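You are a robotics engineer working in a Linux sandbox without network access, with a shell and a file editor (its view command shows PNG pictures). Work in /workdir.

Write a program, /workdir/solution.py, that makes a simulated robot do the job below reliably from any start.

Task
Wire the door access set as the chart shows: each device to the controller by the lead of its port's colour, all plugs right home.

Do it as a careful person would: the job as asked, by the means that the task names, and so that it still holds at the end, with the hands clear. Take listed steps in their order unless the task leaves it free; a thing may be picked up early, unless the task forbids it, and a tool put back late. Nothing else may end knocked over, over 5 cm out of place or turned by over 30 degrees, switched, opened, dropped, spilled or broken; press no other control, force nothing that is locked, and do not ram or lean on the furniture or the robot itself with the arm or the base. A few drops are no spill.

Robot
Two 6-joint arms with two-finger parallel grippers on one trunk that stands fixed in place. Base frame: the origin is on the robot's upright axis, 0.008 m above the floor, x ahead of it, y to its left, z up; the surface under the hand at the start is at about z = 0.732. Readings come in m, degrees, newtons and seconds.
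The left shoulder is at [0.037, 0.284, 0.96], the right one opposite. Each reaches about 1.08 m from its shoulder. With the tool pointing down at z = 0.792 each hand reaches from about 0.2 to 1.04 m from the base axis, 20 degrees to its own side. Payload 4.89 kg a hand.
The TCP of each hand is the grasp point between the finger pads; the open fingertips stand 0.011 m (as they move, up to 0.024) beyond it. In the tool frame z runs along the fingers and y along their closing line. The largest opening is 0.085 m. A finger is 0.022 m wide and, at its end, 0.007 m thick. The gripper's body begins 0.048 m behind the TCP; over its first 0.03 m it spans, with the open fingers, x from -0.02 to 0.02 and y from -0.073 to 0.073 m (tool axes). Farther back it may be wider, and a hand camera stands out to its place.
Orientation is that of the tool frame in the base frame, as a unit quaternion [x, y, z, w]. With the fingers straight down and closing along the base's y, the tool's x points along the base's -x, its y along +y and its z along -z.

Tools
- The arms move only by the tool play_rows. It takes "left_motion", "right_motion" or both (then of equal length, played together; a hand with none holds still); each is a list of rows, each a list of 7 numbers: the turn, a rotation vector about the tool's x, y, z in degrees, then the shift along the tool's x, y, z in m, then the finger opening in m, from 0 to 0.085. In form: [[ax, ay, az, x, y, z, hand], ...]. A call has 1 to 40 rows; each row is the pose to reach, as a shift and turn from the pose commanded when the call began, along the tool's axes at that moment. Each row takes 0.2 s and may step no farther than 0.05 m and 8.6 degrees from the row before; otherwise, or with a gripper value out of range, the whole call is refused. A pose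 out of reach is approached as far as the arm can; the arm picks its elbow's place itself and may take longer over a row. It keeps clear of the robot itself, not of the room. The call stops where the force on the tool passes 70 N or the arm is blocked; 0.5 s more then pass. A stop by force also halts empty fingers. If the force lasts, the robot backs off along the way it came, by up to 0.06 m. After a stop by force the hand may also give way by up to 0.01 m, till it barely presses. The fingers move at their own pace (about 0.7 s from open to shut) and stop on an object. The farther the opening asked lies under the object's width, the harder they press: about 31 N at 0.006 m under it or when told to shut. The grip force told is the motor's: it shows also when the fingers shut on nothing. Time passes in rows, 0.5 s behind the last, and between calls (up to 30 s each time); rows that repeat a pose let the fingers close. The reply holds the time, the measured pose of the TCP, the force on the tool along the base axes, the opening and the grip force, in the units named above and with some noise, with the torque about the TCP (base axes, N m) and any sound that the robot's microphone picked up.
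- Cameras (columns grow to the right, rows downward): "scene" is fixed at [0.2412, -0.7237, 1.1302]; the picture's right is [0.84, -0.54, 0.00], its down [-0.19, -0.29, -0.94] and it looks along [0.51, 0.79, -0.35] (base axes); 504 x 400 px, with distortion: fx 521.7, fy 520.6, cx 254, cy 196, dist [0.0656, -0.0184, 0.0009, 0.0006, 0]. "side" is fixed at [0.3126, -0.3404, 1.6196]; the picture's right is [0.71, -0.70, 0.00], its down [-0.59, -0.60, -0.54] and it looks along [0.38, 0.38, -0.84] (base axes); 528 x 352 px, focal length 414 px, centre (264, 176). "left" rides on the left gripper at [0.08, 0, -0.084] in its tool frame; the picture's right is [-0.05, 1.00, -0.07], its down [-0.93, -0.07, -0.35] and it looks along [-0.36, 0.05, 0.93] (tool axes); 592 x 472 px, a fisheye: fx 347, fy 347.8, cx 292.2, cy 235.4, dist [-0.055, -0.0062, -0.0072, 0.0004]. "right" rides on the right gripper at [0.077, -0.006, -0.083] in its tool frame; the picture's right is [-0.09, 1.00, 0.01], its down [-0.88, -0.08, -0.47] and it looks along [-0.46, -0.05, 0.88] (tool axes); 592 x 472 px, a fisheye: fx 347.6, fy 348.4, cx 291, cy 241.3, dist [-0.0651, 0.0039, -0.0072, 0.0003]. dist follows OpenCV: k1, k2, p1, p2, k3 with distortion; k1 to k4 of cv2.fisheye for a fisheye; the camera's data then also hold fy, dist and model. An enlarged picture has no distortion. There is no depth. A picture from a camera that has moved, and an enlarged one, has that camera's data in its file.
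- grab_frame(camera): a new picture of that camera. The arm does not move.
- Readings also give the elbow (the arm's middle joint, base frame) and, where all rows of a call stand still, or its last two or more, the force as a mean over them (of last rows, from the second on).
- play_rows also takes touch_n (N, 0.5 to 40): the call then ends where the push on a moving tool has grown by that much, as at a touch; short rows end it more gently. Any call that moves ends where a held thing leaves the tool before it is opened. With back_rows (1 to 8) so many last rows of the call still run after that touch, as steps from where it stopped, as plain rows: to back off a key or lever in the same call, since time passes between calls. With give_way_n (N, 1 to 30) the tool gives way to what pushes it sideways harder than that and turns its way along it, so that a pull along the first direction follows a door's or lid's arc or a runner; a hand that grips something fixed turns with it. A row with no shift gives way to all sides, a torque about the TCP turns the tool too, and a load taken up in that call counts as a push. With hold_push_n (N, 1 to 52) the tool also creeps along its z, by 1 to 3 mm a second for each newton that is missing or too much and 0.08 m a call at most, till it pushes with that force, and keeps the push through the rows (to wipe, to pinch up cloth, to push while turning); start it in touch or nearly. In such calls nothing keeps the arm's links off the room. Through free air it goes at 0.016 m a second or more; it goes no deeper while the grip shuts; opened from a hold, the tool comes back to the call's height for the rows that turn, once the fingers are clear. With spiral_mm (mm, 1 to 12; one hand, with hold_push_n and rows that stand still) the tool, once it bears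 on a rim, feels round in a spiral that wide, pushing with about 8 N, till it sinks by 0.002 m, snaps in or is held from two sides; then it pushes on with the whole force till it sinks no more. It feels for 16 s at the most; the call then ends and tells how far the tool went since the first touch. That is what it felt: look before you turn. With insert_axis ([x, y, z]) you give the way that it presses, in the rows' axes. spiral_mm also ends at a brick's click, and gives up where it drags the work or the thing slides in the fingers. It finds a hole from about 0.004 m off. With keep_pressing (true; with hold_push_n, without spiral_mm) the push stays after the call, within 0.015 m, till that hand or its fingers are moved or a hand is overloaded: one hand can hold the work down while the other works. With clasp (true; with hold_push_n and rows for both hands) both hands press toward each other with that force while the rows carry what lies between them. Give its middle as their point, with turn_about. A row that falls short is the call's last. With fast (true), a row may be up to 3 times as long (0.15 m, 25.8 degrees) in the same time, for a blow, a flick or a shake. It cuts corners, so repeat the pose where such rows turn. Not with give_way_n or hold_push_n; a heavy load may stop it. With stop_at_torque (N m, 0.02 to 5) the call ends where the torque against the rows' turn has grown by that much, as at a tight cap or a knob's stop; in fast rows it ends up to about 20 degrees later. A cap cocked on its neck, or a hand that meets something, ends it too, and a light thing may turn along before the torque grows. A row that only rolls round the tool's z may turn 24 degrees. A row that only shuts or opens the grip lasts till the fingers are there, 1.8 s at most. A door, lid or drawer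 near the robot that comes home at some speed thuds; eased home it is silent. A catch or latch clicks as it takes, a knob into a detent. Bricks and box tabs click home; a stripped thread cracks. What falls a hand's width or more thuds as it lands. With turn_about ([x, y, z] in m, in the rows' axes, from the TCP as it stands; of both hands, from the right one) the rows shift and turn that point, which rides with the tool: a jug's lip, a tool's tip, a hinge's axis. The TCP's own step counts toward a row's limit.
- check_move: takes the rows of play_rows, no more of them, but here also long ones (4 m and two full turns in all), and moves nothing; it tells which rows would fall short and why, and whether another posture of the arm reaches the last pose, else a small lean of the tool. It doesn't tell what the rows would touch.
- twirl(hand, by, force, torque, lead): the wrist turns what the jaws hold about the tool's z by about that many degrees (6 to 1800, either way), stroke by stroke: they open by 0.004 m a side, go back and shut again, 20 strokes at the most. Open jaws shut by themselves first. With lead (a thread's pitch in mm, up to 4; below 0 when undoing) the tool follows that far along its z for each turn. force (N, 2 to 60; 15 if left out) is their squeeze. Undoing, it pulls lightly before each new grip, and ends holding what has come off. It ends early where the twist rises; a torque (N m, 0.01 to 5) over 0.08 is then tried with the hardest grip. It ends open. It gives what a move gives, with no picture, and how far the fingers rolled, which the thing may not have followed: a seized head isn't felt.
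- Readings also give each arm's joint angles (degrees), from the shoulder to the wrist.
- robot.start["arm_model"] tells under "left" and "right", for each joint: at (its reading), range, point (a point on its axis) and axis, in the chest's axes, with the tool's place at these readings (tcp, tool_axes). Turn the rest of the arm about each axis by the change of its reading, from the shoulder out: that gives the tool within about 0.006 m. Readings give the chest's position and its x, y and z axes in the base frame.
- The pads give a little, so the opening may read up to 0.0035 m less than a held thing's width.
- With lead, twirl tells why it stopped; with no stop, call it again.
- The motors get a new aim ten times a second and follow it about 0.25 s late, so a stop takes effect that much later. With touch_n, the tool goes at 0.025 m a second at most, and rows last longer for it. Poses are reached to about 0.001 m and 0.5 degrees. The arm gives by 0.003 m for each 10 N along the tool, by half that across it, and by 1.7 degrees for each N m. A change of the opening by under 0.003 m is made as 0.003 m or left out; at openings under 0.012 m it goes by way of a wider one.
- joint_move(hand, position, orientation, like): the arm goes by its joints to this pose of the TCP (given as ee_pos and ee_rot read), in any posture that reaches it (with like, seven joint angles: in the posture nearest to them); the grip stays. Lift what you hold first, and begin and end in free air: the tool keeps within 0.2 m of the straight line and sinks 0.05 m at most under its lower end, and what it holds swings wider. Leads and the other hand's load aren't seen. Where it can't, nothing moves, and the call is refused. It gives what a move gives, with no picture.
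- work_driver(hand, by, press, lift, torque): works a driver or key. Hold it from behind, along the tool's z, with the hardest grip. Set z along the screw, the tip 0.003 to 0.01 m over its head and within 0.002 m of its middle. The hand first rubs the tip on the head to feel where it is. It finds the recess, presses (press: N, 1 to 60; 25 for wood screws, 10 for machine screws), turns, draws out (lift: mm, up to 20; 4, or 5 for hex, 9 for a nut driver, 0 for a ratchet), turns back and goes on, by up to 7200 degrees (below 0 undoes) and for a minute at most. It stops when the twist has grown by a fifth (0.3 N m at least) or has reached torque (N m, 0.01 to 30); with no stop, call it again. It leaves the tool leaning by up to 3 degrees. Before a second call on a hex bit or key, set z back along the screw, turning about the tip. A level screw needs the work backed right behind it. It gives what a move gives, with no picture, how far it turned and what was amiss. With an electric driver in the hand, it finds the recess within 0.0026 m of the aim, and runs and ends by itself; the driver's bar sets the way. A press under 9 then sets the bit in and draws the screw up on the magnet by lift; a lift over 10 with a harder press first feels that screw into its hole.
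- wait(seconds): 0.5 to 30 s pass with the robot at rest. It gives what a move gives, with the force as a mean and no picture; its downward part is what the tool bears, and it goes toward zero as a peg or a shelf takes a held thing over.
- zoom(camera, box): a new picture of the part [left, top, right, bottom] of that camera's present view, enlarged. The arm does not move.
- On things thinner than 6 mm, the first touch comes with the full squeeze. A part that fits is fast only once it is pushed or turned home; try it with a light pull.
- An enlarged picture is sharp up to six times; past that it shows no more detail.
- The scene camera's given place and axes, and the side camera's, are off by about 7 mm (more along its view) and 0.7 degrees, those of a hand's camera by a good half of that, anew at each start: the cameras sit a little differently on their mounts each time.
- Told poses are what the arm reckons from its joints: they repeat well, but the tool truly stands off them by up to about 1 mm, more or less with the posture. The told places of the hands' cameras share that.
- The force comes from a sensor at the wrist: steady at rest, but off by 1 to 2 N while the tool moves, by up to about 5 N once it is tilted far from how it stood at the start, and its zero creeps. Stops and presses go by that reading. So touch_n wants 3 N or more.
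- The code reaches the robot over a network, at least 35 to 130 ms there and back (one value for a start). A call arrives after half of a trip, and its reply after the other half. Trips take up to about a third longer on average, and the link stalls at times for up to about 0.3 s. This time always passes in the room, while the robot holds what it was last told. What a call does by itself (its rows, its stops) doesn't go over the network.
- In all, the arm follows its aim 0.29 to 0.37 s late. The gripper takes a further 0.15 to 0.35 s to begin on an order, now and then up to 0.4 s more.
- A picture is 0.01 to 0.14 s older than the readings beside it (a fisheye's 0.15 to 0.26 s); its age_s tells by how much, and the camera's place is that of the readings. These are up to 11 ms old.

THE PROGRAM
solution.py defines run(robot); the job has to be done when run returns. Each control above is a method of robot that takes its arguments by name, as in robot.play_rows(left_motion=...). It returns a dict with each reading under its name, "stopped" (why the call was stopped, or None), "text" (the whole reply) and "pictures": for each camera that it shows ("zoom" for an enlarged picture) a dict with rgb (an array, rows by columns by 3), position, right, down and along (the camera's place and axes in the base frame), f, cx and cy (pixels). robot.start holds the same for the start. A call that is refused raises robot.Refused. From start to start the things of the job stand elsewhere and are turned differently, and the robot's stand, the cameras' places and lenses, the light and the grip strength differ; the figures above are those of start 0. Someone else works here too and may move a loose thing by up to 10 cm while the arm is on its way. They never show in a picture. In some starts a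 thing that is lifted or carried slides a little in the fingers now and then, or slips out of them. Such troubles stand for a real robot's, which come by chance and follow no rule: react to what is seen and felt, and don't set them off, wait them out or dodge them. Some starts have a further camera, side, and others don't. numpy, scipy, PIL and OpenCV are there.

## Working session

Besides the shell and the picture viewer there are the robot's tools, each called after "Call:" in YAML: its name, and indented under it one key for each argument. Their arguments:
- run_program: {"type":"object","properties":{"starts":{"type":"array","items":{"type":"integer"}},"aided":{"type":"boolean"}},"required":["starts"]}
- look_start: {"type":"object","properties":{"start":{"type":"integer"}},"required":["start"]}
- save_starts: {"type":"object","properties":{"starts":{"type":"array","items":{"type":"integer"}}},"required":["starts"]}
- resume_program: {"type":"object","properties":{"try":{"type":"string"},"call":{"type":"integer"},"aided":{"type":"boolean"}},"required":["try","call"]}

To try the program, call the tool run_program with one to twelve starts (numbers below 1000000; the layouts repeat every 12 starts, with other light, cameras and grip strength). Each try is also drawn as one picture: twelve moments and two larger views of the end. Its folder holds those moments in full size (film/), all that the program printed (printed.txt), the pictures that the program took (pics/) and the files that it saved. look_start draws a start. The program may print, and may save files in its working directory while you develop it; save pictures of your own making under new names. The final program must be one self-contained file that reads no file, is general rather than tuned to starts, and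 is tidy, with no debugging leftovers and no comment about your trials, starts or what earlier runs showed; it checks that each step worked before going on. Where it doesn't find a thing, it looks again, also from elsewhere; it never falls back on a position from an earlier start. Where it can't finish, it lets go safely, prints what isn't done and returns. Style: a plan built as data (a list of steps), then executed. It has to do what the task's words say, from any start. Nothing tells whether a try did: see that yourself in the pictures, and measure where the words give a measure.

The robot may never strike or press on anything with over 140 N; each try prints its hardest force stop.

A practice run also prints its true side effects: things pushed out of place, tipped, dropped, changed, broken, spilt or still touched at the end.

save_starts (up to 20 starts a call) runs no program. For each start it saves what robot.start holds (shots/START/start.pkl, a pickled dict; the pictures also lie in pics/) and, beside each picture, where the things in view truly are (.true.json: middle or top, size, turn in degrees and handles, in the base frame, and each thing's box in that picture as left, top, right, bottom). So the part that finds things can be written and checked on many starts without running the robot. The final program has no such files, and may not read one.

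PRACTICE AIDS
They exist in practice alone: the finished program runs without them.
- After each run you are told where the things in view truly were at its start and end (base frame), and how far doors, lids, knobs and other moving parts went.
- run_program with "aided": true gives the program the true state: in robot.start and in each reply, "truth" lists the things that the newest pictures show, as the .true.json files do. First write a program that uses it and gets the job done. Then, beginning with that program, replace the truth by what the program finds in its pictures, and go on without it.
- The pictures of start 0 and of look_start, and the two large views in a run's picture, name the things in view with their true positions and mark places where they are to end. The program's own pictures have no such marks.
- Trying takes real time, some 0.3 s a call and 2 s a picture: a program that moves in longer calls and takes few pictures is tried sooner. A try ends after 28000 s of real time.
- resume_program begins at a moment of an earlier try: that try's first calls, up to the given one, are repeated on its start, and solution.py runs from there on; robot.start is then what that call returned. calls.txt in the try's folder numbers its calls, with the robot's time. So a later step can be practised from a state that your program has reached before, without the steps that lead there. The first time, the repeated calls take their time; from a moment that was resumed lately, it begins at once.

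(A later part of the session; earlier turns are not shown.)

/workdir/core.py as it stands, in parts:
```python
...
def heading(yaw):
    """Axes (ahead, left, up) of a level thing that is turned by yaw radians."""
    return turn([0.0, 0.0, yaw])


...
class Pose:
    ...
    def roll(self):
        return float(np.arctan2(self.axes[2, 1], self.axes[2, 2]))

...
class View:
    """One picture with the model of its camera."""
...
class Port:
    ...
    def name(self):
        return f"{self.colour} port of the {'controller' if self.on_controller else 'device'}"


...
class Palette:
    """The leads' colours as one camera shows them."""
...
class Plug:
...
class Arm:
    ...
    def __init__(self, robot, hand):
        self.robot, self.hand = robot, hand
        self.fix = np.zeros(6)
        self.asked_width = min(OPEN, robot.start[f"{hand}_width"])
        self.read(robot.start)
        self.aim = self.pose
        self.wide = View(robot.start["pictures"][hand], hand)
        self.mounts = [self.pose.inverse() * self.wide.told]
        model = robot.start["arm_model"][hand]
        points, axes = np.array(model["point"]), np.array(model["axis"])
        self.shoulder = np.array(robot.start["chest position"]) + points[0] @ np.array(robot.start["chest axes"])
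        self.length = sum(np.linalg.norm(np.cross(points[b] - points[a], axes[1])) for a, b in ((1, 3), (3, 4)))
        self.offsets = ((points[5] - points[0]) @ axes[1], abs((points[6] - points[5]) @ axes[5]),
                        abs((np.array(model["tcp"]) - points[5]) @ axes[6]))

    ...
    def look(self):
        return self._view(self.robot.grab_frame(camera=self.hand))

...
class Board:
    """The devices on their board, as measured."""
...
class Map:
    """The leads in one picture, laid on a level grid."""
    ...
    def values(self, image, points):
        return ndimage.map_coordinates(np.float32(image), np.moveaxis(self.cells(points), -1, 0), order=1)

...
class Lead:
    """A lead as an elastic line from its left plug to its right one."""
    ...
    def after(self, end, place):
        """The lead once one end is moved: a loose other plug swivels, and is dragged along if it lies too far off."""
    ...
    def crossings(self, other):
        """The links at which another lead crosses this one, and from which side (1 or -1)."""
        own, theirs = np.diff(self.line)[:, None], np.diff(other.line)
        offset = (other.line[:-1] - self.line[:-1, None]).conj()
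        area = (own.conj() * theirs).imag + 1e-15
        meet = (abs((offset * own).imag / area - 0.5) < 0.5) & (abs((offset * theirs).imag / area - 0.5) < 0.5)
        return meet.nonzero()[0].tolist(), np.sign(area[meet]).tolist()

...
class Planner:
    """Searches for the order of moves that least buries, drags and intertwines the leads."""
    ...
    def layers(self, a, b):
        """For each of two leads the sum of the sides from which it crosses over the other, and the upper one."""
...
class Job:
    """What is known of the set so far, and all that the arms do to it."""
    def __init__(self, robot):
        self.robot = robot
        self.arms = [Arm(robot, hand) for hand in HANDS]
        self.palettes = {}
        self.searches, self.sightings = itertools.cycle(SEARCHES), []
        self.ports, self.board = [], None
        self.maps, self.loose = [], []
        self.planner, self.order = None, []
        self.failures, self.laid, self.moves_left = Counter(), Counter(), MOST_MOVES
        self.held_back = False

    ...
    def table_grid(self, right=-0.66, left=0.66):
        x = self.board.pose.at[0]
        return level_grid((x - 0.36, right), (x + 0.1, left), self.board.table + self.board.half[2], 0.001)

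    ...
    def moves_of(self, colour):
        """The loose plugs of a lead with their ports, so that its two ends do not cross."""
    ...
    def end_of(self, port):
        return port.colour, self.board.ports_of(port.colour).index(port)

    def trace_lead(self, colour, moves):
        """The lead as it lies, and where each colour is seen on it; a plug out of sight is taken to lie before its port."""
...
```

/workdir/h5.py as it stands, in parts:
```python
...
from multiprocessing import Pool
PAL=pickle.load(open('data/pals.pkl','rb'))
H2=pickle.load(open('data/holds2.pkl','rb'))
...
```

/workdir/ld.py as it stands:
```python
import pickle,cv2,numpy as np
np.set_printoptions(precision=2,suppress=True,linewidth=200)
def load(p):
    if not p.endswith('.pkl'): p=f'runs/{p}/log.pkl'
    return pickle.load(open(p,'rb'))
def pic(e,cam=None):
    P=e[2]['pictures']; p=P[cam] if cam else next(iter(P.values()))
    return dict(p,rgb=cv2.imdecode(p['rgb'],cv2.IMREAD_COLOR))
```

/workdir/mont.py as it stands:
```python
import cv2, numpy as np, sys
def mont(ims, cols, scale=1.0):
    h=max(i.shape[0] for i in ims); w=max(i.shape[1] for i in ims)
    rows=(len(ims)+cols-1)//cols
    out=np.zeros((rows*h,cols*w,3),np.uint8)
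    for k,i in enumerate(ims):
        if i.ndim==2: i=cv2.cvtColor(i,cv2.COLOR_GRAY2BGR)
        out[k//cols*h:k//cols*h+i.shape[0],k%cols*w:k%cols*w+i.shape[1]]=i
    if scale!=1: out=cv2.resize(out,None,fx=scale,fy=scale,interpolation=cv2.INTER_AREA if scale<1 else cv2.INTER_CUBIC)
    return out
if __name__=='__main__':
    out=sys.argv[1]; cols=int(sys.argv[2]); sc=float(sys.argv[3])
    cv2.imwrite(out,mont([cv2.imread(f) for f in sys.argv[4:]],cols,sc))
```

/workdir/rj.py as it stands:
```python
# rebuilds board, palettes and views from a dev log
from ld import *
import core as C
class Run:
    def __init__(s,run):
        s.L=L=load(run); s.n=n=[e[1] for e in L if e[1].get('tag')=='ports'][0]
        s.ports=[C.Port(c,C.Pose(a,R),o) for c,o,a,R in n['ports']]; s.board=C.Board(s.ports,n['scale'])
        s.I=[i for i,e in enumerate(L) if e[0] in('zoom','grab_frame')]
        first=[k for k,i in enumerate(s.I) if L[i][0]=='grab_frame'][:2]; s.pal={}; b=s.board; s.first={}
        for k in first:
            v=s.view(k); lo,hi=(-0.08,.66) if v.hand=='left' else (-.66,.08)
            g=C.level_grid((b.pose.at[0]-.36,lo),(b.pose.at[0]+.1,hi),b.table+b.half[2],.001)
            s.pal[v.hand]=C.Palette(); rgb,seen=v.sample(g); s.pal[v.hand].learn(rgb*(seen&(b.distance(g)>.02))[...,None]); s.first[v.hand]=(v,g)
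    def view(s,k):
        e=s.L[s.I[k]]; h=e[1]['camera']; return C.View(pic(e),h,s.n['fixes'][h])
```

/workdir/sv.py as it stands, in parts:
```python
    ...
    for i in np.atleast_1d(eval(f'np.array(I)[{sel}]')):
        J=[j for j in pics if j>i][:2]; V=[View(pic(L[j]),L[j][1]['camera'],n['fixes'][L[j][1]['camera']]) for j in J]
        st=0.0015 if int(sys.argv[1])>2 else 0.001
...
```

```bash
cd /workdir && grep -E ' (order|choose|TROUBLE|layout|hold|grip) ' runs/023_start143413/notes.txt | cut -c1-175 | sed 's/ port of the / /; s/entry.*tip/tip/' | head -70
```

```text
38 p31 order 10.1 Gc(0.19,-0.15) Yd Od(0.14,-0.05) Od Oc Yc Bd(0.19,0.30) Bc Rc Rd Bd Gd Gc | rb:0,1 oy:0,1
38 p31 choose green controller right to_port False at (-0.166-0.085j) yaw 36 first 0.1
53 p33 grip body cost 0.4 at [-2.0, -0.1, -5.1] open 26.2 lean 0.20 tip False to_port False
61 p34 shut w 15.5 F [-0.5  0.  -0.2] held [-2.8, 0.5, 20.0] grip 42.5
64 p34 layout at (-0.19-0.15j)
78 p36 order 8.3 Bd(0.19,0.30) Yd Od(0.14,-0.05) Od Oc Yc Bc Rc Rd Bd Gd Gc | rb:0,1 oy:0,1
78 p36 choose blue device left to_port False at (-0.13+0.288j) yaw 6 first 0.1
93 p38 grip body cost 0.4 at [-2.0, -0.0, -5.9] open 26.1 lean 0.20 tip False to_port False
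101 p39 shut w 15.5 F [-0.8  0.2  0. ] held [-2.1, 0.1, 20.3] grip 43.0
104 p39 layout at (-0.19+0.3j)
118 p41 order 6.5 Yd Od(0.14,-0.05) Od Oc Yc Bc Rc Rd Bd Gd Gc | rb:0,1 oy:0,1
118 p41 choose yellow device right to_port True at (-0.077-0.049j) yaw -30 first 0.1
134 p43 grip body cost 0.4 at [-2.0, -0.0, -6.0] open 26.1 lean 0.20 tip False to_port True
142 p44 shut w 15.5 F [-0.1  0.4  0.8] held [-2.0, -0.2, 20.2] grip 42.6
150 p45 hold q 0.97 by [0.0, 0.0, 0.1] [-0.0, 0.5, -0.0]
170 p47 order 6.3 Od(0.14,-0.05) Od Oc Yc Bc Rc Rd Bd Gd Gc | rb:0,1
170 p47 choose orange device right to_port False at (-0.124-0.041j) yaw 0 first 0.1
183 p49 grip body cost 0.4 at [-2.0, 0.0, -5.8] open 26.1 lean 0.20 tip False to_port False
191 p50 shut w 15.5 F [-0.6 -0.1  0.6] held [-2.6, -0.1, 19.9] grip 42.5
194 p50 layout at (-0.14-0.05j)
206 p52 order 6.4 Yc(0.19,-0.07) Od Oc Yc Bc Rd Rc Bd Gd Gc | rb:0,1
206 p52 choose yellow controller right to_port False at (-0.072+0.037j) yaw 24 first 0.1
217 p54 grip body cost 0.4 at [-0.9, -0.1, -6.3] open 26.2 lean 0.20 tip False to_port False
225 p55 shut w 15.5 F [0.1 0.  0.4] held [-3.3, -0.4, 21.5] grip 43.2
229 p55 layout at (-0.19-0.075j)
248 p57 order 4.2 Bc Od Oc Yc Rd Rc Bd Gd Gc | rb:0,1
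248 p57 choose blue controller left to_port True at (-0.152+0.177j) yaw -6 first 0.1
260 p59 grip body cost 0.4 at [-1.8, -0.1, -6.1] open 26.2 lean 0.20 tip False to_port True
270 p60 shut w 15.5 F [-0.8  0.8 -0.2] held [-2.4, -0.5, 20.5] grip 42.9
282 p61 hold q 0.97 by [-0.3, -0.1, -5.4] [0.3, -15.5, 0.0]
282 p61 TROUBLE the plug has shifted in the fingers
315 p61 layout at (-0.14+0.2j)
337 p63 order 5.7 Bc Rd Rc Bd Od Oc Yc Gd Gc | rb:0,1
337 p63 choose blue controller left to_port True at (-0.14+0.198j) yaw 12 first 0.1
348 p65 grip body cost 0.4 at [-1.9, -0.3, -5.9] open 26.7 lean 0.20 tip False to_port True
358 p66 shut w 15.5 F [-0.5  0.7 -0.2] held [-2.8, 0.1, 20.6] grip 42.9
370 p67 hold q 0.87 by [0.1, 0.0, 0.3] [0.0, 2.0, -0.0]
396 p69 order 3.8 Rd Rc Bd Od Oc Yc Gd Gc |
396 p69 choose red device left to_port True at (-0.045+0.23j) yaw -6 first 0.1
406 p71 grip body cost 0.4 at [-2.0, -0.1, -5.8] open 26.2 lean 0.20 tip False to_port True
415 p72 shut w 15.5 F [-0.3  0.   0.1] held [-2.1, 0.1, 20.8] grip 43.1
422 p73 hold q 0.91 by [0.1, -0.0, 0.0] [-0.0, 0.2, 0.0]
443 p75 order 3.3 Rc Bd Od Oc Yc Gd Gc |
443 p75 choose red controller left to_port True at (-0.049+0.156j) yaw 0 first 0.1
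452 p77 grip body cost 0.4 at [-2.0, -0.0, -6.0] open 26.0 lean 0.20 tip False to_port True
461 p78 shut w 15.5 F [-1.   0.3 -0.5] held [-2.5, -0.5, 20.9] grip 42.8
468 p79 hold q 0.89 by [0.1, -0.3, 0.1] [0.0, 0.4, 0.0]
526 p81 order 3.0 Bd Od Oc Yc Gd Gc |
526 p81 choose blue device left to_port True at (-0.178+0.295j) yaw 78 first 0.1
535 p83 grip body cost 0.4 at [-2.0, -0.0, -5.7] open 26.1 lean 0.20 tip False to_port True
544 p84 shut w 15.5 F [0.2 0.2 0. ] held [-3.0, 0.0, 20.8] grip 43.2
555 p85 hold q 0.91 by [-0.2, -0.0, -0.2] [0.2, 0.6, -0.0]
580 p87 order 3.9 Gd Od Oc Yc Gc |
580 p87 choose green device right to_port True at (-0.136-0.289j) yaw -12 first 0.1
589 p89 grip body cost 0.4 at [-2.0, -0.0, -5.4] open 26.0 lean 0.20 tip False to_port True
598 p90 shut w 15.5 F [-0.3  0.   3.8] held [-2.8, -0.5, 21.6] grip 42.8
608 p91 hold q 0.91 by [0.0, 0.3, 0.1] [-0.1, 0.9, -0.0]
632 p93 order 3.2 Od Oc Yc Gc |
632 p93 choose orange device right to_port True at (-0.139-0.046j) yaw 6 first 2.4
681 p95 TROUBLE there is no room to grip the plug
704 p97 order 3.1 Od Oc Yc Gc |
704 p97 choose orange device right to_port True at (-0.139-0.046j) yaw 6 first 2.4
767 p99 TROUBLE there is no room to grip the plug
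770 p101 order 3.2 Od Oc Yc Gc |
770 p101 choose orange device right to_port True at (-0.139-0.046j) yaw 6 first 2.4
780 p103 TROUBLE there is no room to grip the plug
783 p105 order 5.6 Oc(0.14,0.00) Od Oc Yc Gc |
783 p105 choose orange controller right to_port False at (-0.135+0.006j) yaw -18 first 0.1
792 p107 grip body cost 0.4 at [-2.0, -0.0, -6.0] open 26.0 lean 0.20 tip False to_port False
801 p108 shut w 15.5 F [ 0.1 -0.2  0.5] held [-2.3, 0.0, 20.4] grip 42.3
```

```bash
cd /workdir && sed -i "s/J=\[j for j in pics if j>i\]\[:2\]/J=[j for j in pics if j>i][:2]/" sv.py && python sv.py 2 "023_start143413:[0,3,5,11,15,17]" && python - <<'EOF'
import cv2; im=cv2.imread('/workdir/v/a.png'); print(im.shape)
EOF
awk '$1>=632 && $1<=1000' runs/023_start143413/notes.txt | grep -E ' (order|examine|TROUBLE|layout|grip) ' | grep -v shut | cut -c1-120
```

```text
(1083, 1600, 3)
632 p93 order 3.2 Od Oc Yc Gc |
681 p95 examine q 0.89 z 0.0 ypr [5.9, -0.2, -1.5]
681 p95 TROUBLE there is no room to grip the plug
704 p97 order 3.1 Od Oc Yc Gc |
767 p99 examine q 0.91 z -0.1 ypr [5.9, -0.1, -0.5]
767 p99 TROUBLE there is no room to grip the plug
770 p101 order 3.2 Od Oc Yc Gc |
780 p103 examine q 0.89 z -0.3 ypr [5.9, -0.1, -1.4]
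780 p103 TROUBLE there is no room to grip the plug
783 p105 order 5.6 Oc(0.14,0.00) Od Oc Yc Gc |
792 p107 examine q 0.99 z 0.2 ypr [-16.0, 0.0, 0.2]
792 p107 grip body cost 0.4 at [-2.0, -0.0, -6.0] open 26.0 lean 0.20 entry [0.0, 0.0, 0.0] tip False to_port False
804 p108 layout at (-0.14+0j)
817 p110 order 5.5 Oc(0.14,0.00) Od Oc Yc Gc |
826 p112 examine q 0.98 z -0.1 ypr [-7.1, -0.1, 0.2]
826 p112 grip body cost 0.4 at [-2.0, -0.0, -5.8] open 26.0 lean 0.20 entry [0.0, 0.0, 0.0] tip False to_port False
838 p113 layout at (-0.14+0j)
851 p115 order 3.1 Od Oc Yc Gc |
859 p117 examine q 0.88 z -0.0 ypr [6.9, -0.3, -1.0]
859 p117 TROUBLE there is no room to grip the plug
862 p119 order 7.7 Oc Od Yc Gc |
871 p121 examine q 0.99 z 0.1 ypr [-6.2, 0.0, 0.1]
871 p121 grip body cost 0.4 at [-2.0, -0.0, -6.0] open 26.0 lean 0.20 entry [0.0, 0.0, 0.0] tip False to_port True
911 p125 order 1.8 Od Yc Gc |
919 p127 examine q 0.98 z -0.2 ypr [-2.0, -0.0, -0.1]
919 p127 grip body cost 0.4 at [-2.0, 0.0, -5.8] open 26.0 lean 0.20 entry [0.0, 0.0, 0.0] tip False to_port True
966 p131 order 3.3 Yc Gc | oy:1,0 og:1,0
973 p133 examine q 0.98 z -0.2 ypr [-3.7, -0.1, -0.1]
973 p133 grip body cost 0.4 at [-2.0, 0.0, -5.8] open 26.0 lean 0.20 entry [0.0, 0.0, 0.0] tip True to_port True
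```

View /workdir/v/a.png

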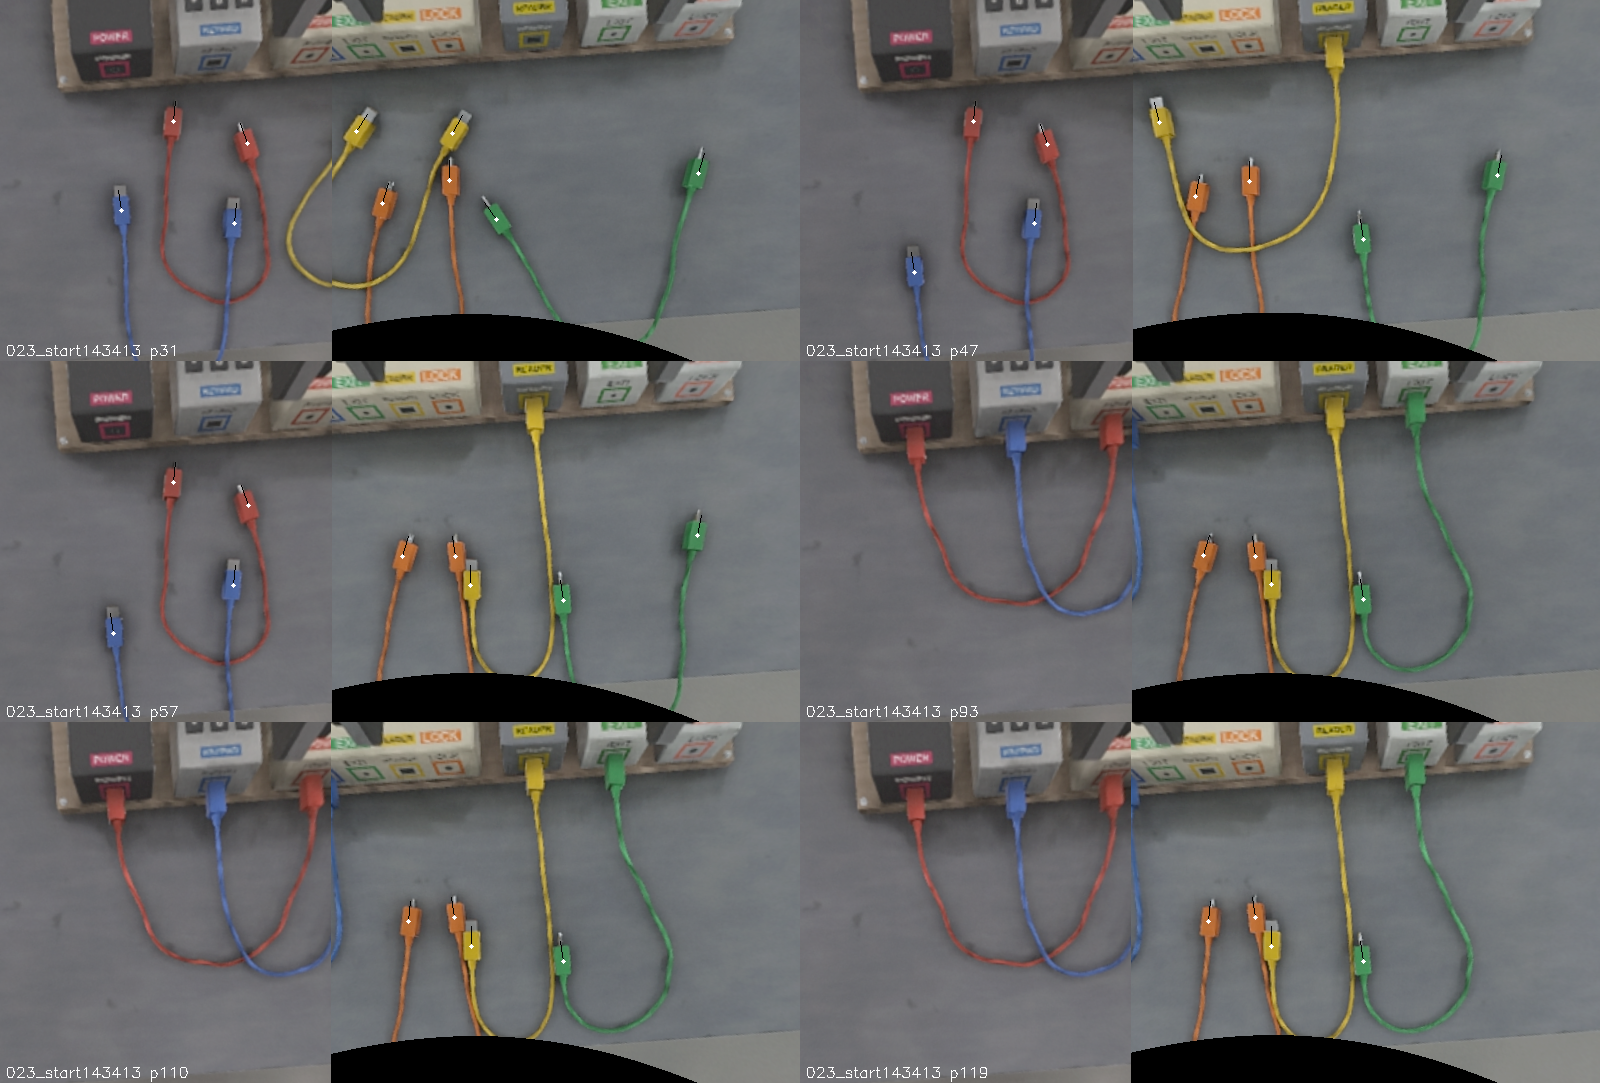

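```bash
cd /workdir && python sv.py 3 "023_start575216:[0,4,6,7,10,11]" "023_start608406:[0,1,2,11,14,15]" "023_start467988:[0,8,12]"; grep -E ' (order|TROUBLE|STOP|SPIRAL) ' runs/023_start575216/notes.txt | cut -c1-220;  grep -B6 -A4 STOP runs/023_start575216/notes.txt | cut -c1-200; grep -E ' (order) ' runs/023_start608406/notes.txt | cut -c1-150
```

```text
38 p31 order 6.6 Gc(0.19,-0.20) Od Oc Yd Yc Rc Bc Bd Rd Gc Gd |
79 p36 order 10.9 Od Oc Yc(0.19,0.13) Rc Rd Yd Yc Gc Gd Bc Bd | ry:-1,1
132 p42 order 4.8 Oc Yd Yc Rc Bc Bd Rd Gc Gd | og:-1,0
176 p48 order 6.7 Yd Yc Rc Bc Bd Rd Gc Gd |
228 p54 order 14.6 Rd Yc Rc Bc Bd Gc Gd | ry:-1,1 oy:0,1
318 p60 order 8.4 Gd Yc Rc Gc Bc Bd | oy:0,1
376 p66 order 10.4 Yc Rc Gc Bc Bd | oy:0,1 og:-1,1
432 p70 STOP stopped in row 5 (left hand): it sank and bears again, or is held from two sides; the commanded pose is now the measured one
432 p70 SPIRAL [11.3, 0.4, 0.5]
452 p72 order 15.4 Rc Gc Bc Bd | ry:-1,0 og:-1,1
536 p78 order 8.9 Bc Gc Bd | og:-1,1
591 p84 order 7.8 Bd Gc | og:-1,1
754 p90 order 6.6 Gc | og:-1,1
774 p93 TROUBLE the fingers met something beside the plug
784 p95 order 6.6 Gc | og:-1,1
818 p100 order 0.0 Gc | og:0,1
398 p69 down off [0.4, -0.1, 1.7] F [-0.5 -0.9  2. ] w 22.7
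400 p69 shut w 16.0 F [0.  1.8 3.6] held [-1.7, -0.5, 21.9] grip 32.1
403 p69 carry w 15.5 F [ 0.6 -0.2 -1.4] 
410 p69 carry w 15.5 F [ 0.7  0.3 -1.1] 
410 p70 hold q 0.83 by [0.2, 0.1, 0.4] [0.0, -1.0, -0.2]
418 p70 push 12.3:-0 10.6:8 10.3:18 side [4. 5.] NOSNAP
432 p70 STOP stopped in row 5 (left hand): it sank and bears again, or is held from two sides; the commanded pose is now the measured one
432 p70 SPIRAL [11.3, 0.4, 0.5]
437 p70 push 3.6:11 1.5:9! -0.1:17 -0.2:23 side [5. 4.] 
452 p72 loose r0.91 g0.79 b0.99 b0.98
452 p72 order 15.4 Rc Gc Bc Bd | ry:-1,0 og:-1,1
39 p31 order 10.1 Yd(0.19,-0.02) Gc Gd Oc Od Yd Yc Bc Bd Rd Rc |
79 p36 order 8.5 Yd(0.19,-0.02) Gc Gd Od Oc Yd Yc Bc Bd Rd Rc |
116 p41 order 9.4 Yc(0.09,0.08) Gc Gd Oc Od Yd Yc Bc Bd Rd Rc |
153 p46 order 9.6 Gc Gd Oc Od Yd Yc Bc Bd Rd Rc |
208 p52 order 7.1 Gd Oc Od Rd Rc Yd Yc Bc Bd |
264 p58 order 6.7 Oc Od Yd Yc Bc Bd Rd Rc |
307 p64 order 6.5 Od Yd Yc Bc Bd Rd Rc |
362 p70 order 5.6 Yd Yc Bc Bd Rd Rc |
418 p76 order 3.0 Yc Bc Bd Rd Rc | oy:0,1 yg:-1,0
504 p86 order 3.7 Bc Bd Rd Rc |
561 p96 order 3.5 Bd Rd Rc |
718 p106 order 7.1 Rd Rc |
761 p115 order 7.2 Rc(0.19,-0.15) Rd Rc | ry:1,0
806 p124 order 13.2 Rc Rd | ry:1,-1
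864 p130 order 9.9 Rd | ry:0,1
894 p135 order 9.7 Rd | ry:0,1 rb:0,-1
```

View /workdir/v/a.png

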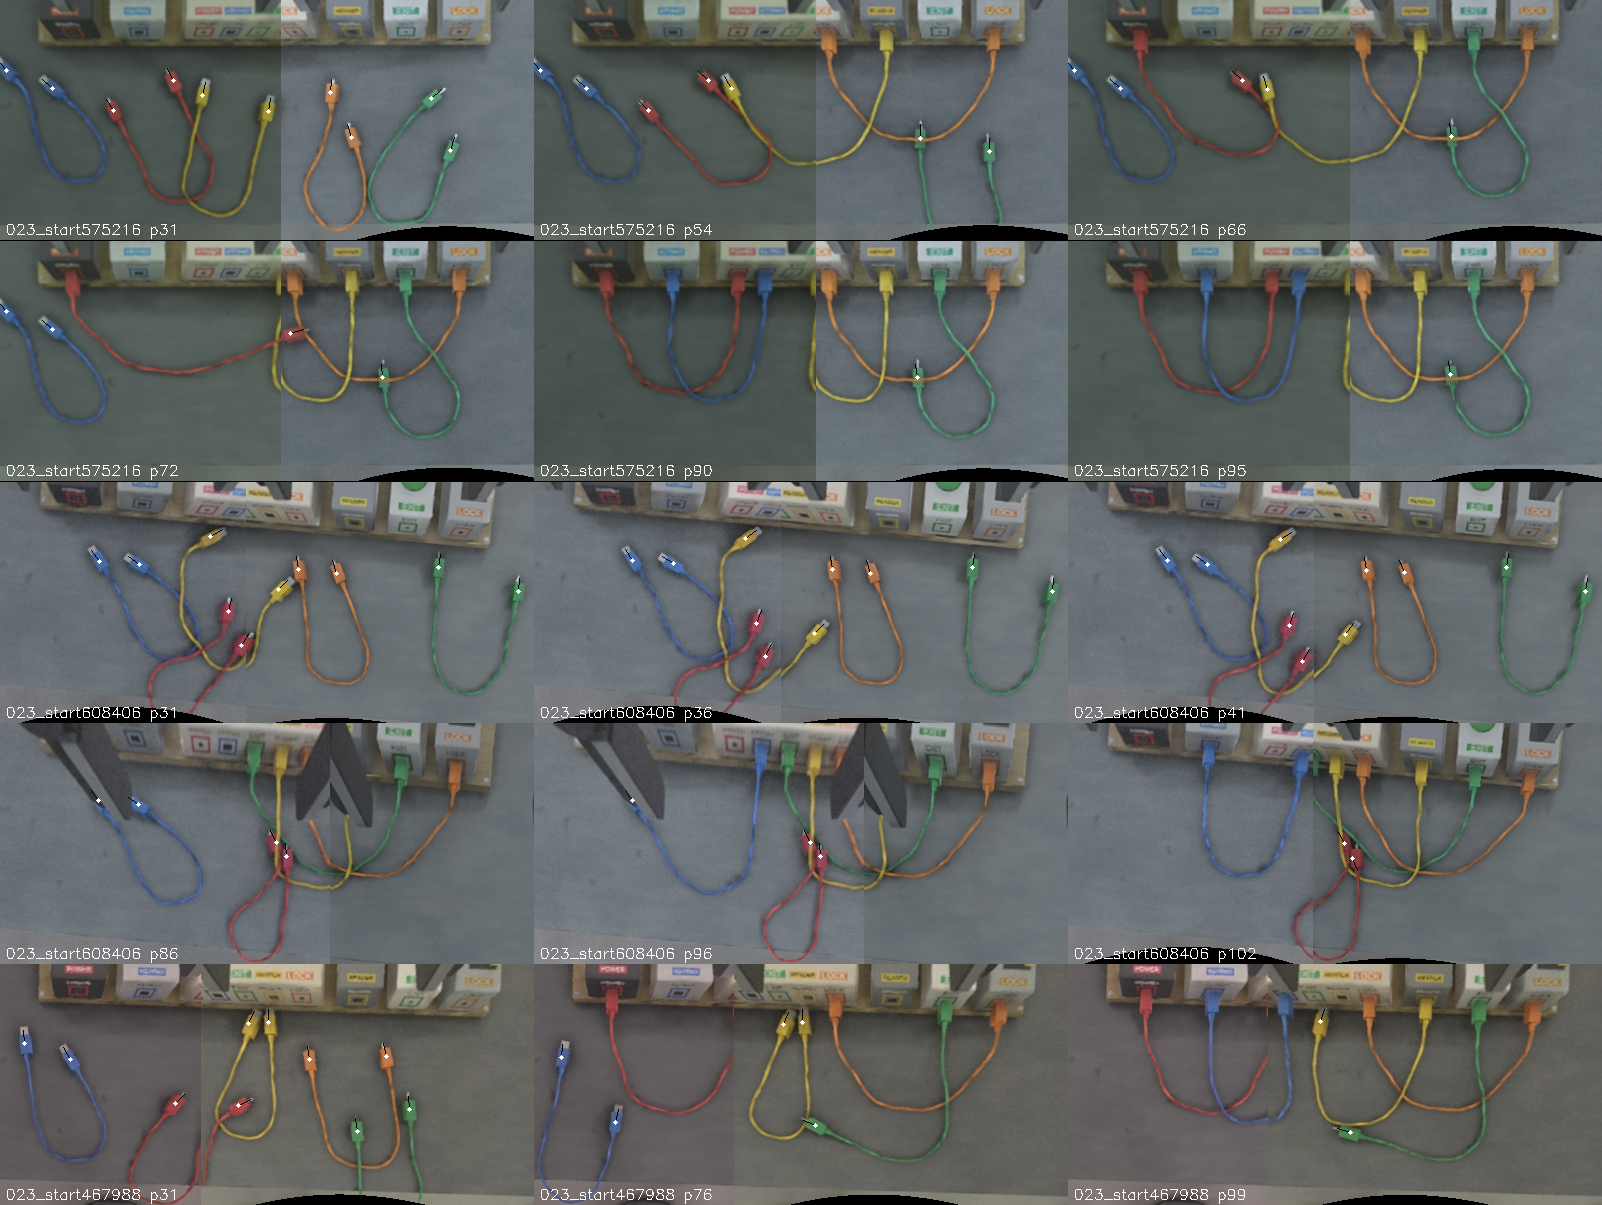

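```bash
cd /workdir && grep -l states.pkl *.py; cat g9.py | head -60; cat g1.py | head -50
```

```text
g2.py
import sys; sys.argv=['','021']
from chk15c import *
if not os.path.exists('data/ports021_281777.pkl'): one(281777)
n=pickle.load(open('data/ports021_281777.pkl','rb')); ports=[F.Port(c,F.Pose(a,R),o) for c,o,a,R in n['ports']]; b=F.Board(ports,n['scale'])
for p in ports: p.filled=p.colour=='orange'
d='runs/021_start281777/pics/'; V=lambda f:F.View(P(d+f),'right',n['fixes']['right'])
v=V('049_right.png'); g=F.level_grid((b.pose.at[0]-.36,-.66),(b.pose.at[0]+.1,.08),b.table+b.half[2],.001); pal=F.Palette(); rgb,seen=v.sample(g); pal.learn(rgb*(seen&(b.distance(g)>.02))[...,None])
from mont import mont
ims=[]
for w,z in (('116_right.png','119_zoom.png'),('132_right.png','134_zoom.png')):
    pl=max(F.Map(V(w),pal,b,g).loose_plugs('yellow'),key=lambda p:p.pose.at[0])
    gg=F.Pose(pl.pose.at,F.heading(pl.pose.yaw)).out(F.level_grid((-.13,-.09),(.07,.09),0,.0007)); m=F.Map(V(z),pal,b,gg); pl=min(m.loose_plugs('yellow')+[pl],key=lambda p:np.linalg.norm(p.pose.at-pl.pose.at) or 1)
    G=[x for x in F.rated_grips(pl,m,m.obstacles(pl,[])) if x.kind=='cable']; print([(round(x.cost,1),[l for l in F.LEANS[:1]+F.BACKWARD_LEANS if F.replace(x,lean=l).fits(b)]) for x in G[::4]])
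    im=m.view.rgb[...,::-1].copy()
    for q in m.cable(pl): cv2.circle(im,tuple(map(int,m.view.pixels(q.at))),2,(0,0,0),-1)
    ims.append(im[::-1,::-1])
cv2.imwrite('v/a.png',mont(ims,2,.8))
# collects survey states (plugs, filled ports, masks) from all dev logs
import glob,pickle,os,sys
import numpy as np, cv2
from rj import *
from multiprocessing import Pool
def one(run):
    R=Run(run); L=R.L; b=R.board; states=[]
    last=None
    for i,e in enumerate(L):
        t=e[1].get('tag')
        if t=='survey' and last is None: last=i
        if t=='loose': lo=e[1]
        if t=='choose':
            for p,f in zip(R.ports,L[last][1]['filled']): p.filled=f
            ks=[k for k,j in enumerate(R.I) if j>last][:2]; V=[R.view(k) for k in ks]
            seam=np.mean([v.pose.at[1] for v in V]); pts={c:[] for c in C.HUES}; cross=[]
            for v,(l,h) in zip(V,((seam-.08,.66),(-.66,seam+.08))):
                g=C.level_grid((b.pose.at[0]-.36,l),(b.pose.at[0]+.1,h),b.table+b.half[2],.001); m=C.Map(v,R.pal[v.hand],b,g)
                for c in C.HUES:
                    P=g[::2,::2][m.masks[c][::2,::2]][:,:2]; pts[c].append(P[(P[:,1]>seam)==(v.hand=='left')])
                cross.append({c:m.crossings(c) for c in C.HUES})
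            states.append(dict(filled=L[last][1]['filled'],plugs=lo['plugs'],choose=e[1]['text'],pts={c:np.float32(np.vstack(p)) for c,p in pts.items()},cross=cross,events=[],ks=ks)); last=None
        elif t and states and t not in('survey','loose'): states[-1]['events'].append((t,e[1]['text']))
    return run,dict(n=R.n,states=states)
if __name__=='__main__':
    runs=[f.split('/')[1] for p in sys.argv[2:] for f in sorted(glob.glob(f'runs/{p}_*/log.pkl'))]
    pickle.dump(dict(Pool(2).map(one,runs)),open(sys.argv[1],'wb'))
```

```bash
cd /workdir && cat > t1.py <<'EOF'
# planner states from all dev logs -> data/trans.pkl
import glob,pickle,sys,os
from ld import *
import core as C
from multiprocessing import Pool
PAL=pickle.load(open('data/pals.pkl','rb'))
def job_of(run):
    L=load(run); n=[e[1] for e in L if e[1].get('tag')=='ports'][0]
    class R: start=dict(L[0][2],pictures={k:pic(L[0],k) for k in L[0][2]['pictures']})
    J=C.Job(R); J.ports=[C.Port(c,C.Pose(a,Rm),o) for c,o,a,Rm in n['ports']]; J.board=C.Board(J.ports,n['scale'])
    p=[e[1]['palettes'] for e in L if e[1].get('tag')=='palettes']
    for k,(h,s) in (p[0] if p else PAL[run]).items(): J.palettes[k]=C.Palette(); J.palettes[k].hues,J.palettes[k].saturations=h,s
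    return L,n,J
def one(run):
    L,n,J=job_of(run); S=[]; last=None; I=[i for i,e in enumerate(L) if e[0] in('zoom','grab_frame')]
    for i,e in enumerate(L):
        t=e[1].get('tag')
        if t=='survey' and last is None: last=i
        if t=='loose': lo=e[1]
        if t=='choose':
            for p,f in zip(J.ports,L[last][1]['filled']): p.filled=f
            js=[j for j in I if j>last][:2]; V=[C.View(pic(L[j]),L[j][1]['camera'],n['fixes'][L[j][1]['camera']]) for j in js]
            J.maps=[C.Map(v,J.palettes[v.hand],J.board,g) for v,g in zip(V,(J.table_grid(right=-.16),J.table_grid(left=.16)))]
            J.loose=[C.Plug(c,C.Pose(a,C.heading(y))) for c,a,y in lo['plugs']]
            moves={J.end_of(m.port):m for c in C.HUES for m in J.moves_of(c)}
            leads,covers=zip(*(J.trace_lead(c,moves) for c in C.HUES)); w=e[1]['text'].split()
            port=[p for p in J.ports if p.colour==w[0] and p.on_controller==(w[4]=='controller')][0]
            S.append(dict(leads={c:(l.seats,l.ends,l.yaws,l.line) for c,l in zip(C.HUES,leads)},covers=dict(zip(C.HUES,covers)),move=J.end_of(port),missing='MISSING' in lo['text'],events=[],k=I.index(js[1]),text=e[1]['text'])); last=None
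        elif t and S and t not in('survey','loose','order'): S[-1]['events'].append((t,e[1]['text']))
    return run,S
if __name__=='__main__':
    T=pickle.load(open('data/trans.pkl','rb')) if os.path.exists('data/trans.pkl') else {}
    runs=[f.split('/')[1] for p in sys.argv[1:] for f in sorted(glob.glob(f'runs/{p}_*/log.pkl'))]
    T.update(Pool(2).map(one,runs)); pickle.dump(T,open('data/trans.pkl','wb')); print(len(T),sum(map(len,T.values())))
EOF
time python t1.py 010 013 021 022 023
cat > t2.py <<'EOF'
import pickle,numpy as np,core as C
np.set_printoptions(precision=1,suppress=True,linewidth=200)
T=pickle.load(open('data/trans.pkl','rb'))
def planner(s):
    leads={}
    for c,(seats,ends,yaws,line) in s['leads'].items(): l=leads[c]=C.Lead(seats,ends,yaws); l.line=line; l.yaws=yaws
    return C.Planner(leads,s['covers'])
def wind(line,p): return np.angle((np.roll(line,-1)-p)/(line-p)).sum()/2/np.pi
R=[]
for run,S in T.items():
    for s,t in zip(S,S[1:]):
        if s['missing'] or t['missing']: continue
        P,Q=planner(s),planner(t); c,e=s['move']
        if not Q.leads[c].plugged[e]:
            lay=[x[1] for x in s['events'] if x[0]=='layout' and 'j)' in x[1]]
            if lay and __name__=='__main__': pl=complex(lay[0][3:]); print('laid',np.round(1e3*(pl-P.leads[c].ends[e])),'err',np.round(1e3*(Q.leads[c].ends[e]-pl)),'P' if any(P.leads[c].plugged) else '',end='; ')
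            continue
        l=P.leads[c]; m=l.after(e,None)
        for o in C.HUES:
            if o==c: continue
            pair=tuple(x for x in C.HUES if x in(c,o)); over,upper=P.layers(*pair); nc=len(l.crossings(P.leads[o])[0])
            for k in(0,1):
                if P.leads[o].plugged[k]: continue
                p=P.leads[o].ends[k]; sh=np.linspace(0,1,21)[:,None]; D=abs(l.line*(1-sh)+m.line*sh-p); D=D[:,::(1,-1)[e]]
                R.append(dict(run=run,k=s['k'],c=c,o=o,rel='free' if not nc else 'under' if (upper==o or over[o]) else 'over',sw=abs(wind(np.r_[l.line,m.line[::-1]],p))>.5,link=D.min(0).argmin(),dlow=D[:,10:].min(),d=abs(m.line-p).min(),d0=abs(l.line-p).min(),disp=abs(Q.leads[o].ends[k]-p),dn=abs(Q.leads[c].line-Q.leads[o].ends[k]).min(),inside=abs(wind(m.line,p))>.5,both=all(m.plugged)))
if __name__=='__main__':
    print()
    for rel in('free','over','under'):
        for name,f in(('unswept',lambda r:not r['sw']),('swept<7',lambda r:r['sw'] and r['link']<7),('swept7-11',lambda r:r['sw'] and 7<=r['link']<12),('swept>=12',lambda r:r['sw'] and r['link']>=12)):
            X=[r for r in R if r['rel']==rel and f(r)]
            if X: print(rel,name,len(X),'moved>15mm %.2f'%np.mean([r['disp']>.015 for r in X]),'| P(dn<17mm) by predicted d:',[(int(a*1e3),len(Y),round(float(np.mean([r['dn']<.017 for r in Y])),2)) for a,b in((0,.012),(.012,.024),(.024,.036),(.036,.06),(.06,1)) for Y in[[r for r in X if a<=r['d']<b]] if Y])
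EOF
python t2.py
```

```text
44 629
laid (-50+85j) err (3+1j) ; laid (-127-26j) err (3-4j) ; laid (52-92j) err (1+1j) ; laid (-106+30j) err (1-1j) ; laid (-99+46j) err (-2+1j) ; laid (58-148j) err (3-2j) ; laid (-3+2j) err (5+1j) ; laid (-5-1j) err (3-1j) ; laid (-61+27j) err (10+2j) ; laid (-10-2j) err (8+3j) ; laid (-8-3j) err (8+3j) ; laid (39-133j) err (-2-19j) ; laid (15-16j) err (5-1j) ; laid (-5-22j) err (7+3j) ; laid (2-13j) err (8+0j) ; laid (-19+32j) err (-1-3j) ; laid (1+3j) err -2j ; laid (31+195j) err (8+0j) ; laid (82+27j) err (3+0j) P; laid (-24-65j) err (1-1j) ; laid (-60+12j) err (-1+0j) ; laid (-16-9j) err 1j ; laid (-118-112j) err (21+16j) P; laid (12+23j) err (-0-2j) ; laid (-5-6j) err (1+1j) ; laid (-1-1j) err (1+1j) ; laid (-124+50j) err (4+0j) ; laid (-63-173j) err (5+3j) P; laid (-49+55j) err (2-1j) ; laid (-49+85j) err (4+1j) ; laid (-127-26j) err (3-3j) ; laid (53-117j) err (1+0j) ; laid (-97-16j) err (4-3j) ; laid (-38-29j) err 0j ; laid (-4+119j) err (1-1j) ; laid (2-6j) err (-0-0j) ; laid (-101+47j) err (-0+1j) ; laid (-90+3j) err (25-11j) ; laid (-25+11j) err (23-7j) ; laid (-56-3j) err (1-4j) ; laid (18-71j) err (1-1j) ; laid (-57-65j) err (1-1j) ; 
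free unswept 1200 moved>15mm 0.01 | P(dn<17mm) by predicted d: [(0, 15, 0.6), (12, 19, 0.05), (24, 20, 0.05), (36, 116, 0.0), (60, 1030, 0.0)]
free swept<7 46 moved>15mm 0.04 | P(dn<17mm) by predicted d: [(12, 2, 0.5), (24, 1, 0.0), (36, 23, 0.0), (60, 20, 0.0)]
free swept7-11 13 moved>15mm 0.15 | P(dn<17mm) by predicted d: [(0, 11, 0.45), (12, 1, 1.0), (36, 1, 0.0)]
free swept>=12 1 moved>15mm 1.00 | P(dn<17mm) by predicted d: [(0, 1, 0.0)]
over unswept 330 moved>15mm 0.04 | P(dn<17mm) by predicted d: [(0, 14, 0.21), (12, 18, 0.28), (24, 21, 0.05), (36, 79, 0.0), (60, 198, 0.0)]
over swept<7 36 moved>15mm 0.03 | P(dn<17mm) by predicted d: [(0, 1, 0.0), (12, 8, 0.38), (24, 6, 0.0), (36, 15, 0.0), (60, 6, 0.0)]
over swept7-11 12 moved>15mm 0.00 | P(dn<17mm) by predicted d: [(0, 4, 0.5), (12, 3, 0.67), (24, 3, 0.0), (36, 2, 0.0)]
over swept>=12 21 moved>15mm 0.38 | P(dn<17mm) by predicted d: [(0, 1, 0.0), (12, 7, 0.0), (24, 4, 0.25), (36, 5, 0.0), (60, 4, 0.25)]
under unswept 71 moved>15mm 0.24 | P(dn<17mm) by predicted d: [(0, 2, 1.0), (12, 5, 0.2), (24, 5, 0.0), (36, 19, 0.0), (60, 40, 0.0)]
under swept<7 8 moved>15mm 0.38 | P(dn<17mm) by predicted d: [(12, 1, 1.0), (24, 1, 1.0), (36, 3, 0.0), (60, 3, 0.0)]
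under swept7-11 8 moved>15mm 0.62 | P(dn<17mm) by predicted d: [(0, 2, 1.0), (12, 2, 0.5), (24, 1, 1.0), (36, 3, 0.67)]
under swept>=12 14 moved>15mm 0.79 | P(dn<17mm) by predicted d: [(0, 3, 0.0), (12, 6, 0.33), (24, 3, 0.67), (36, 1, 1.0), (60, 1, 0.0)]
real	1m32.909s
user	2m42.681s
sys	0m4.933s
```

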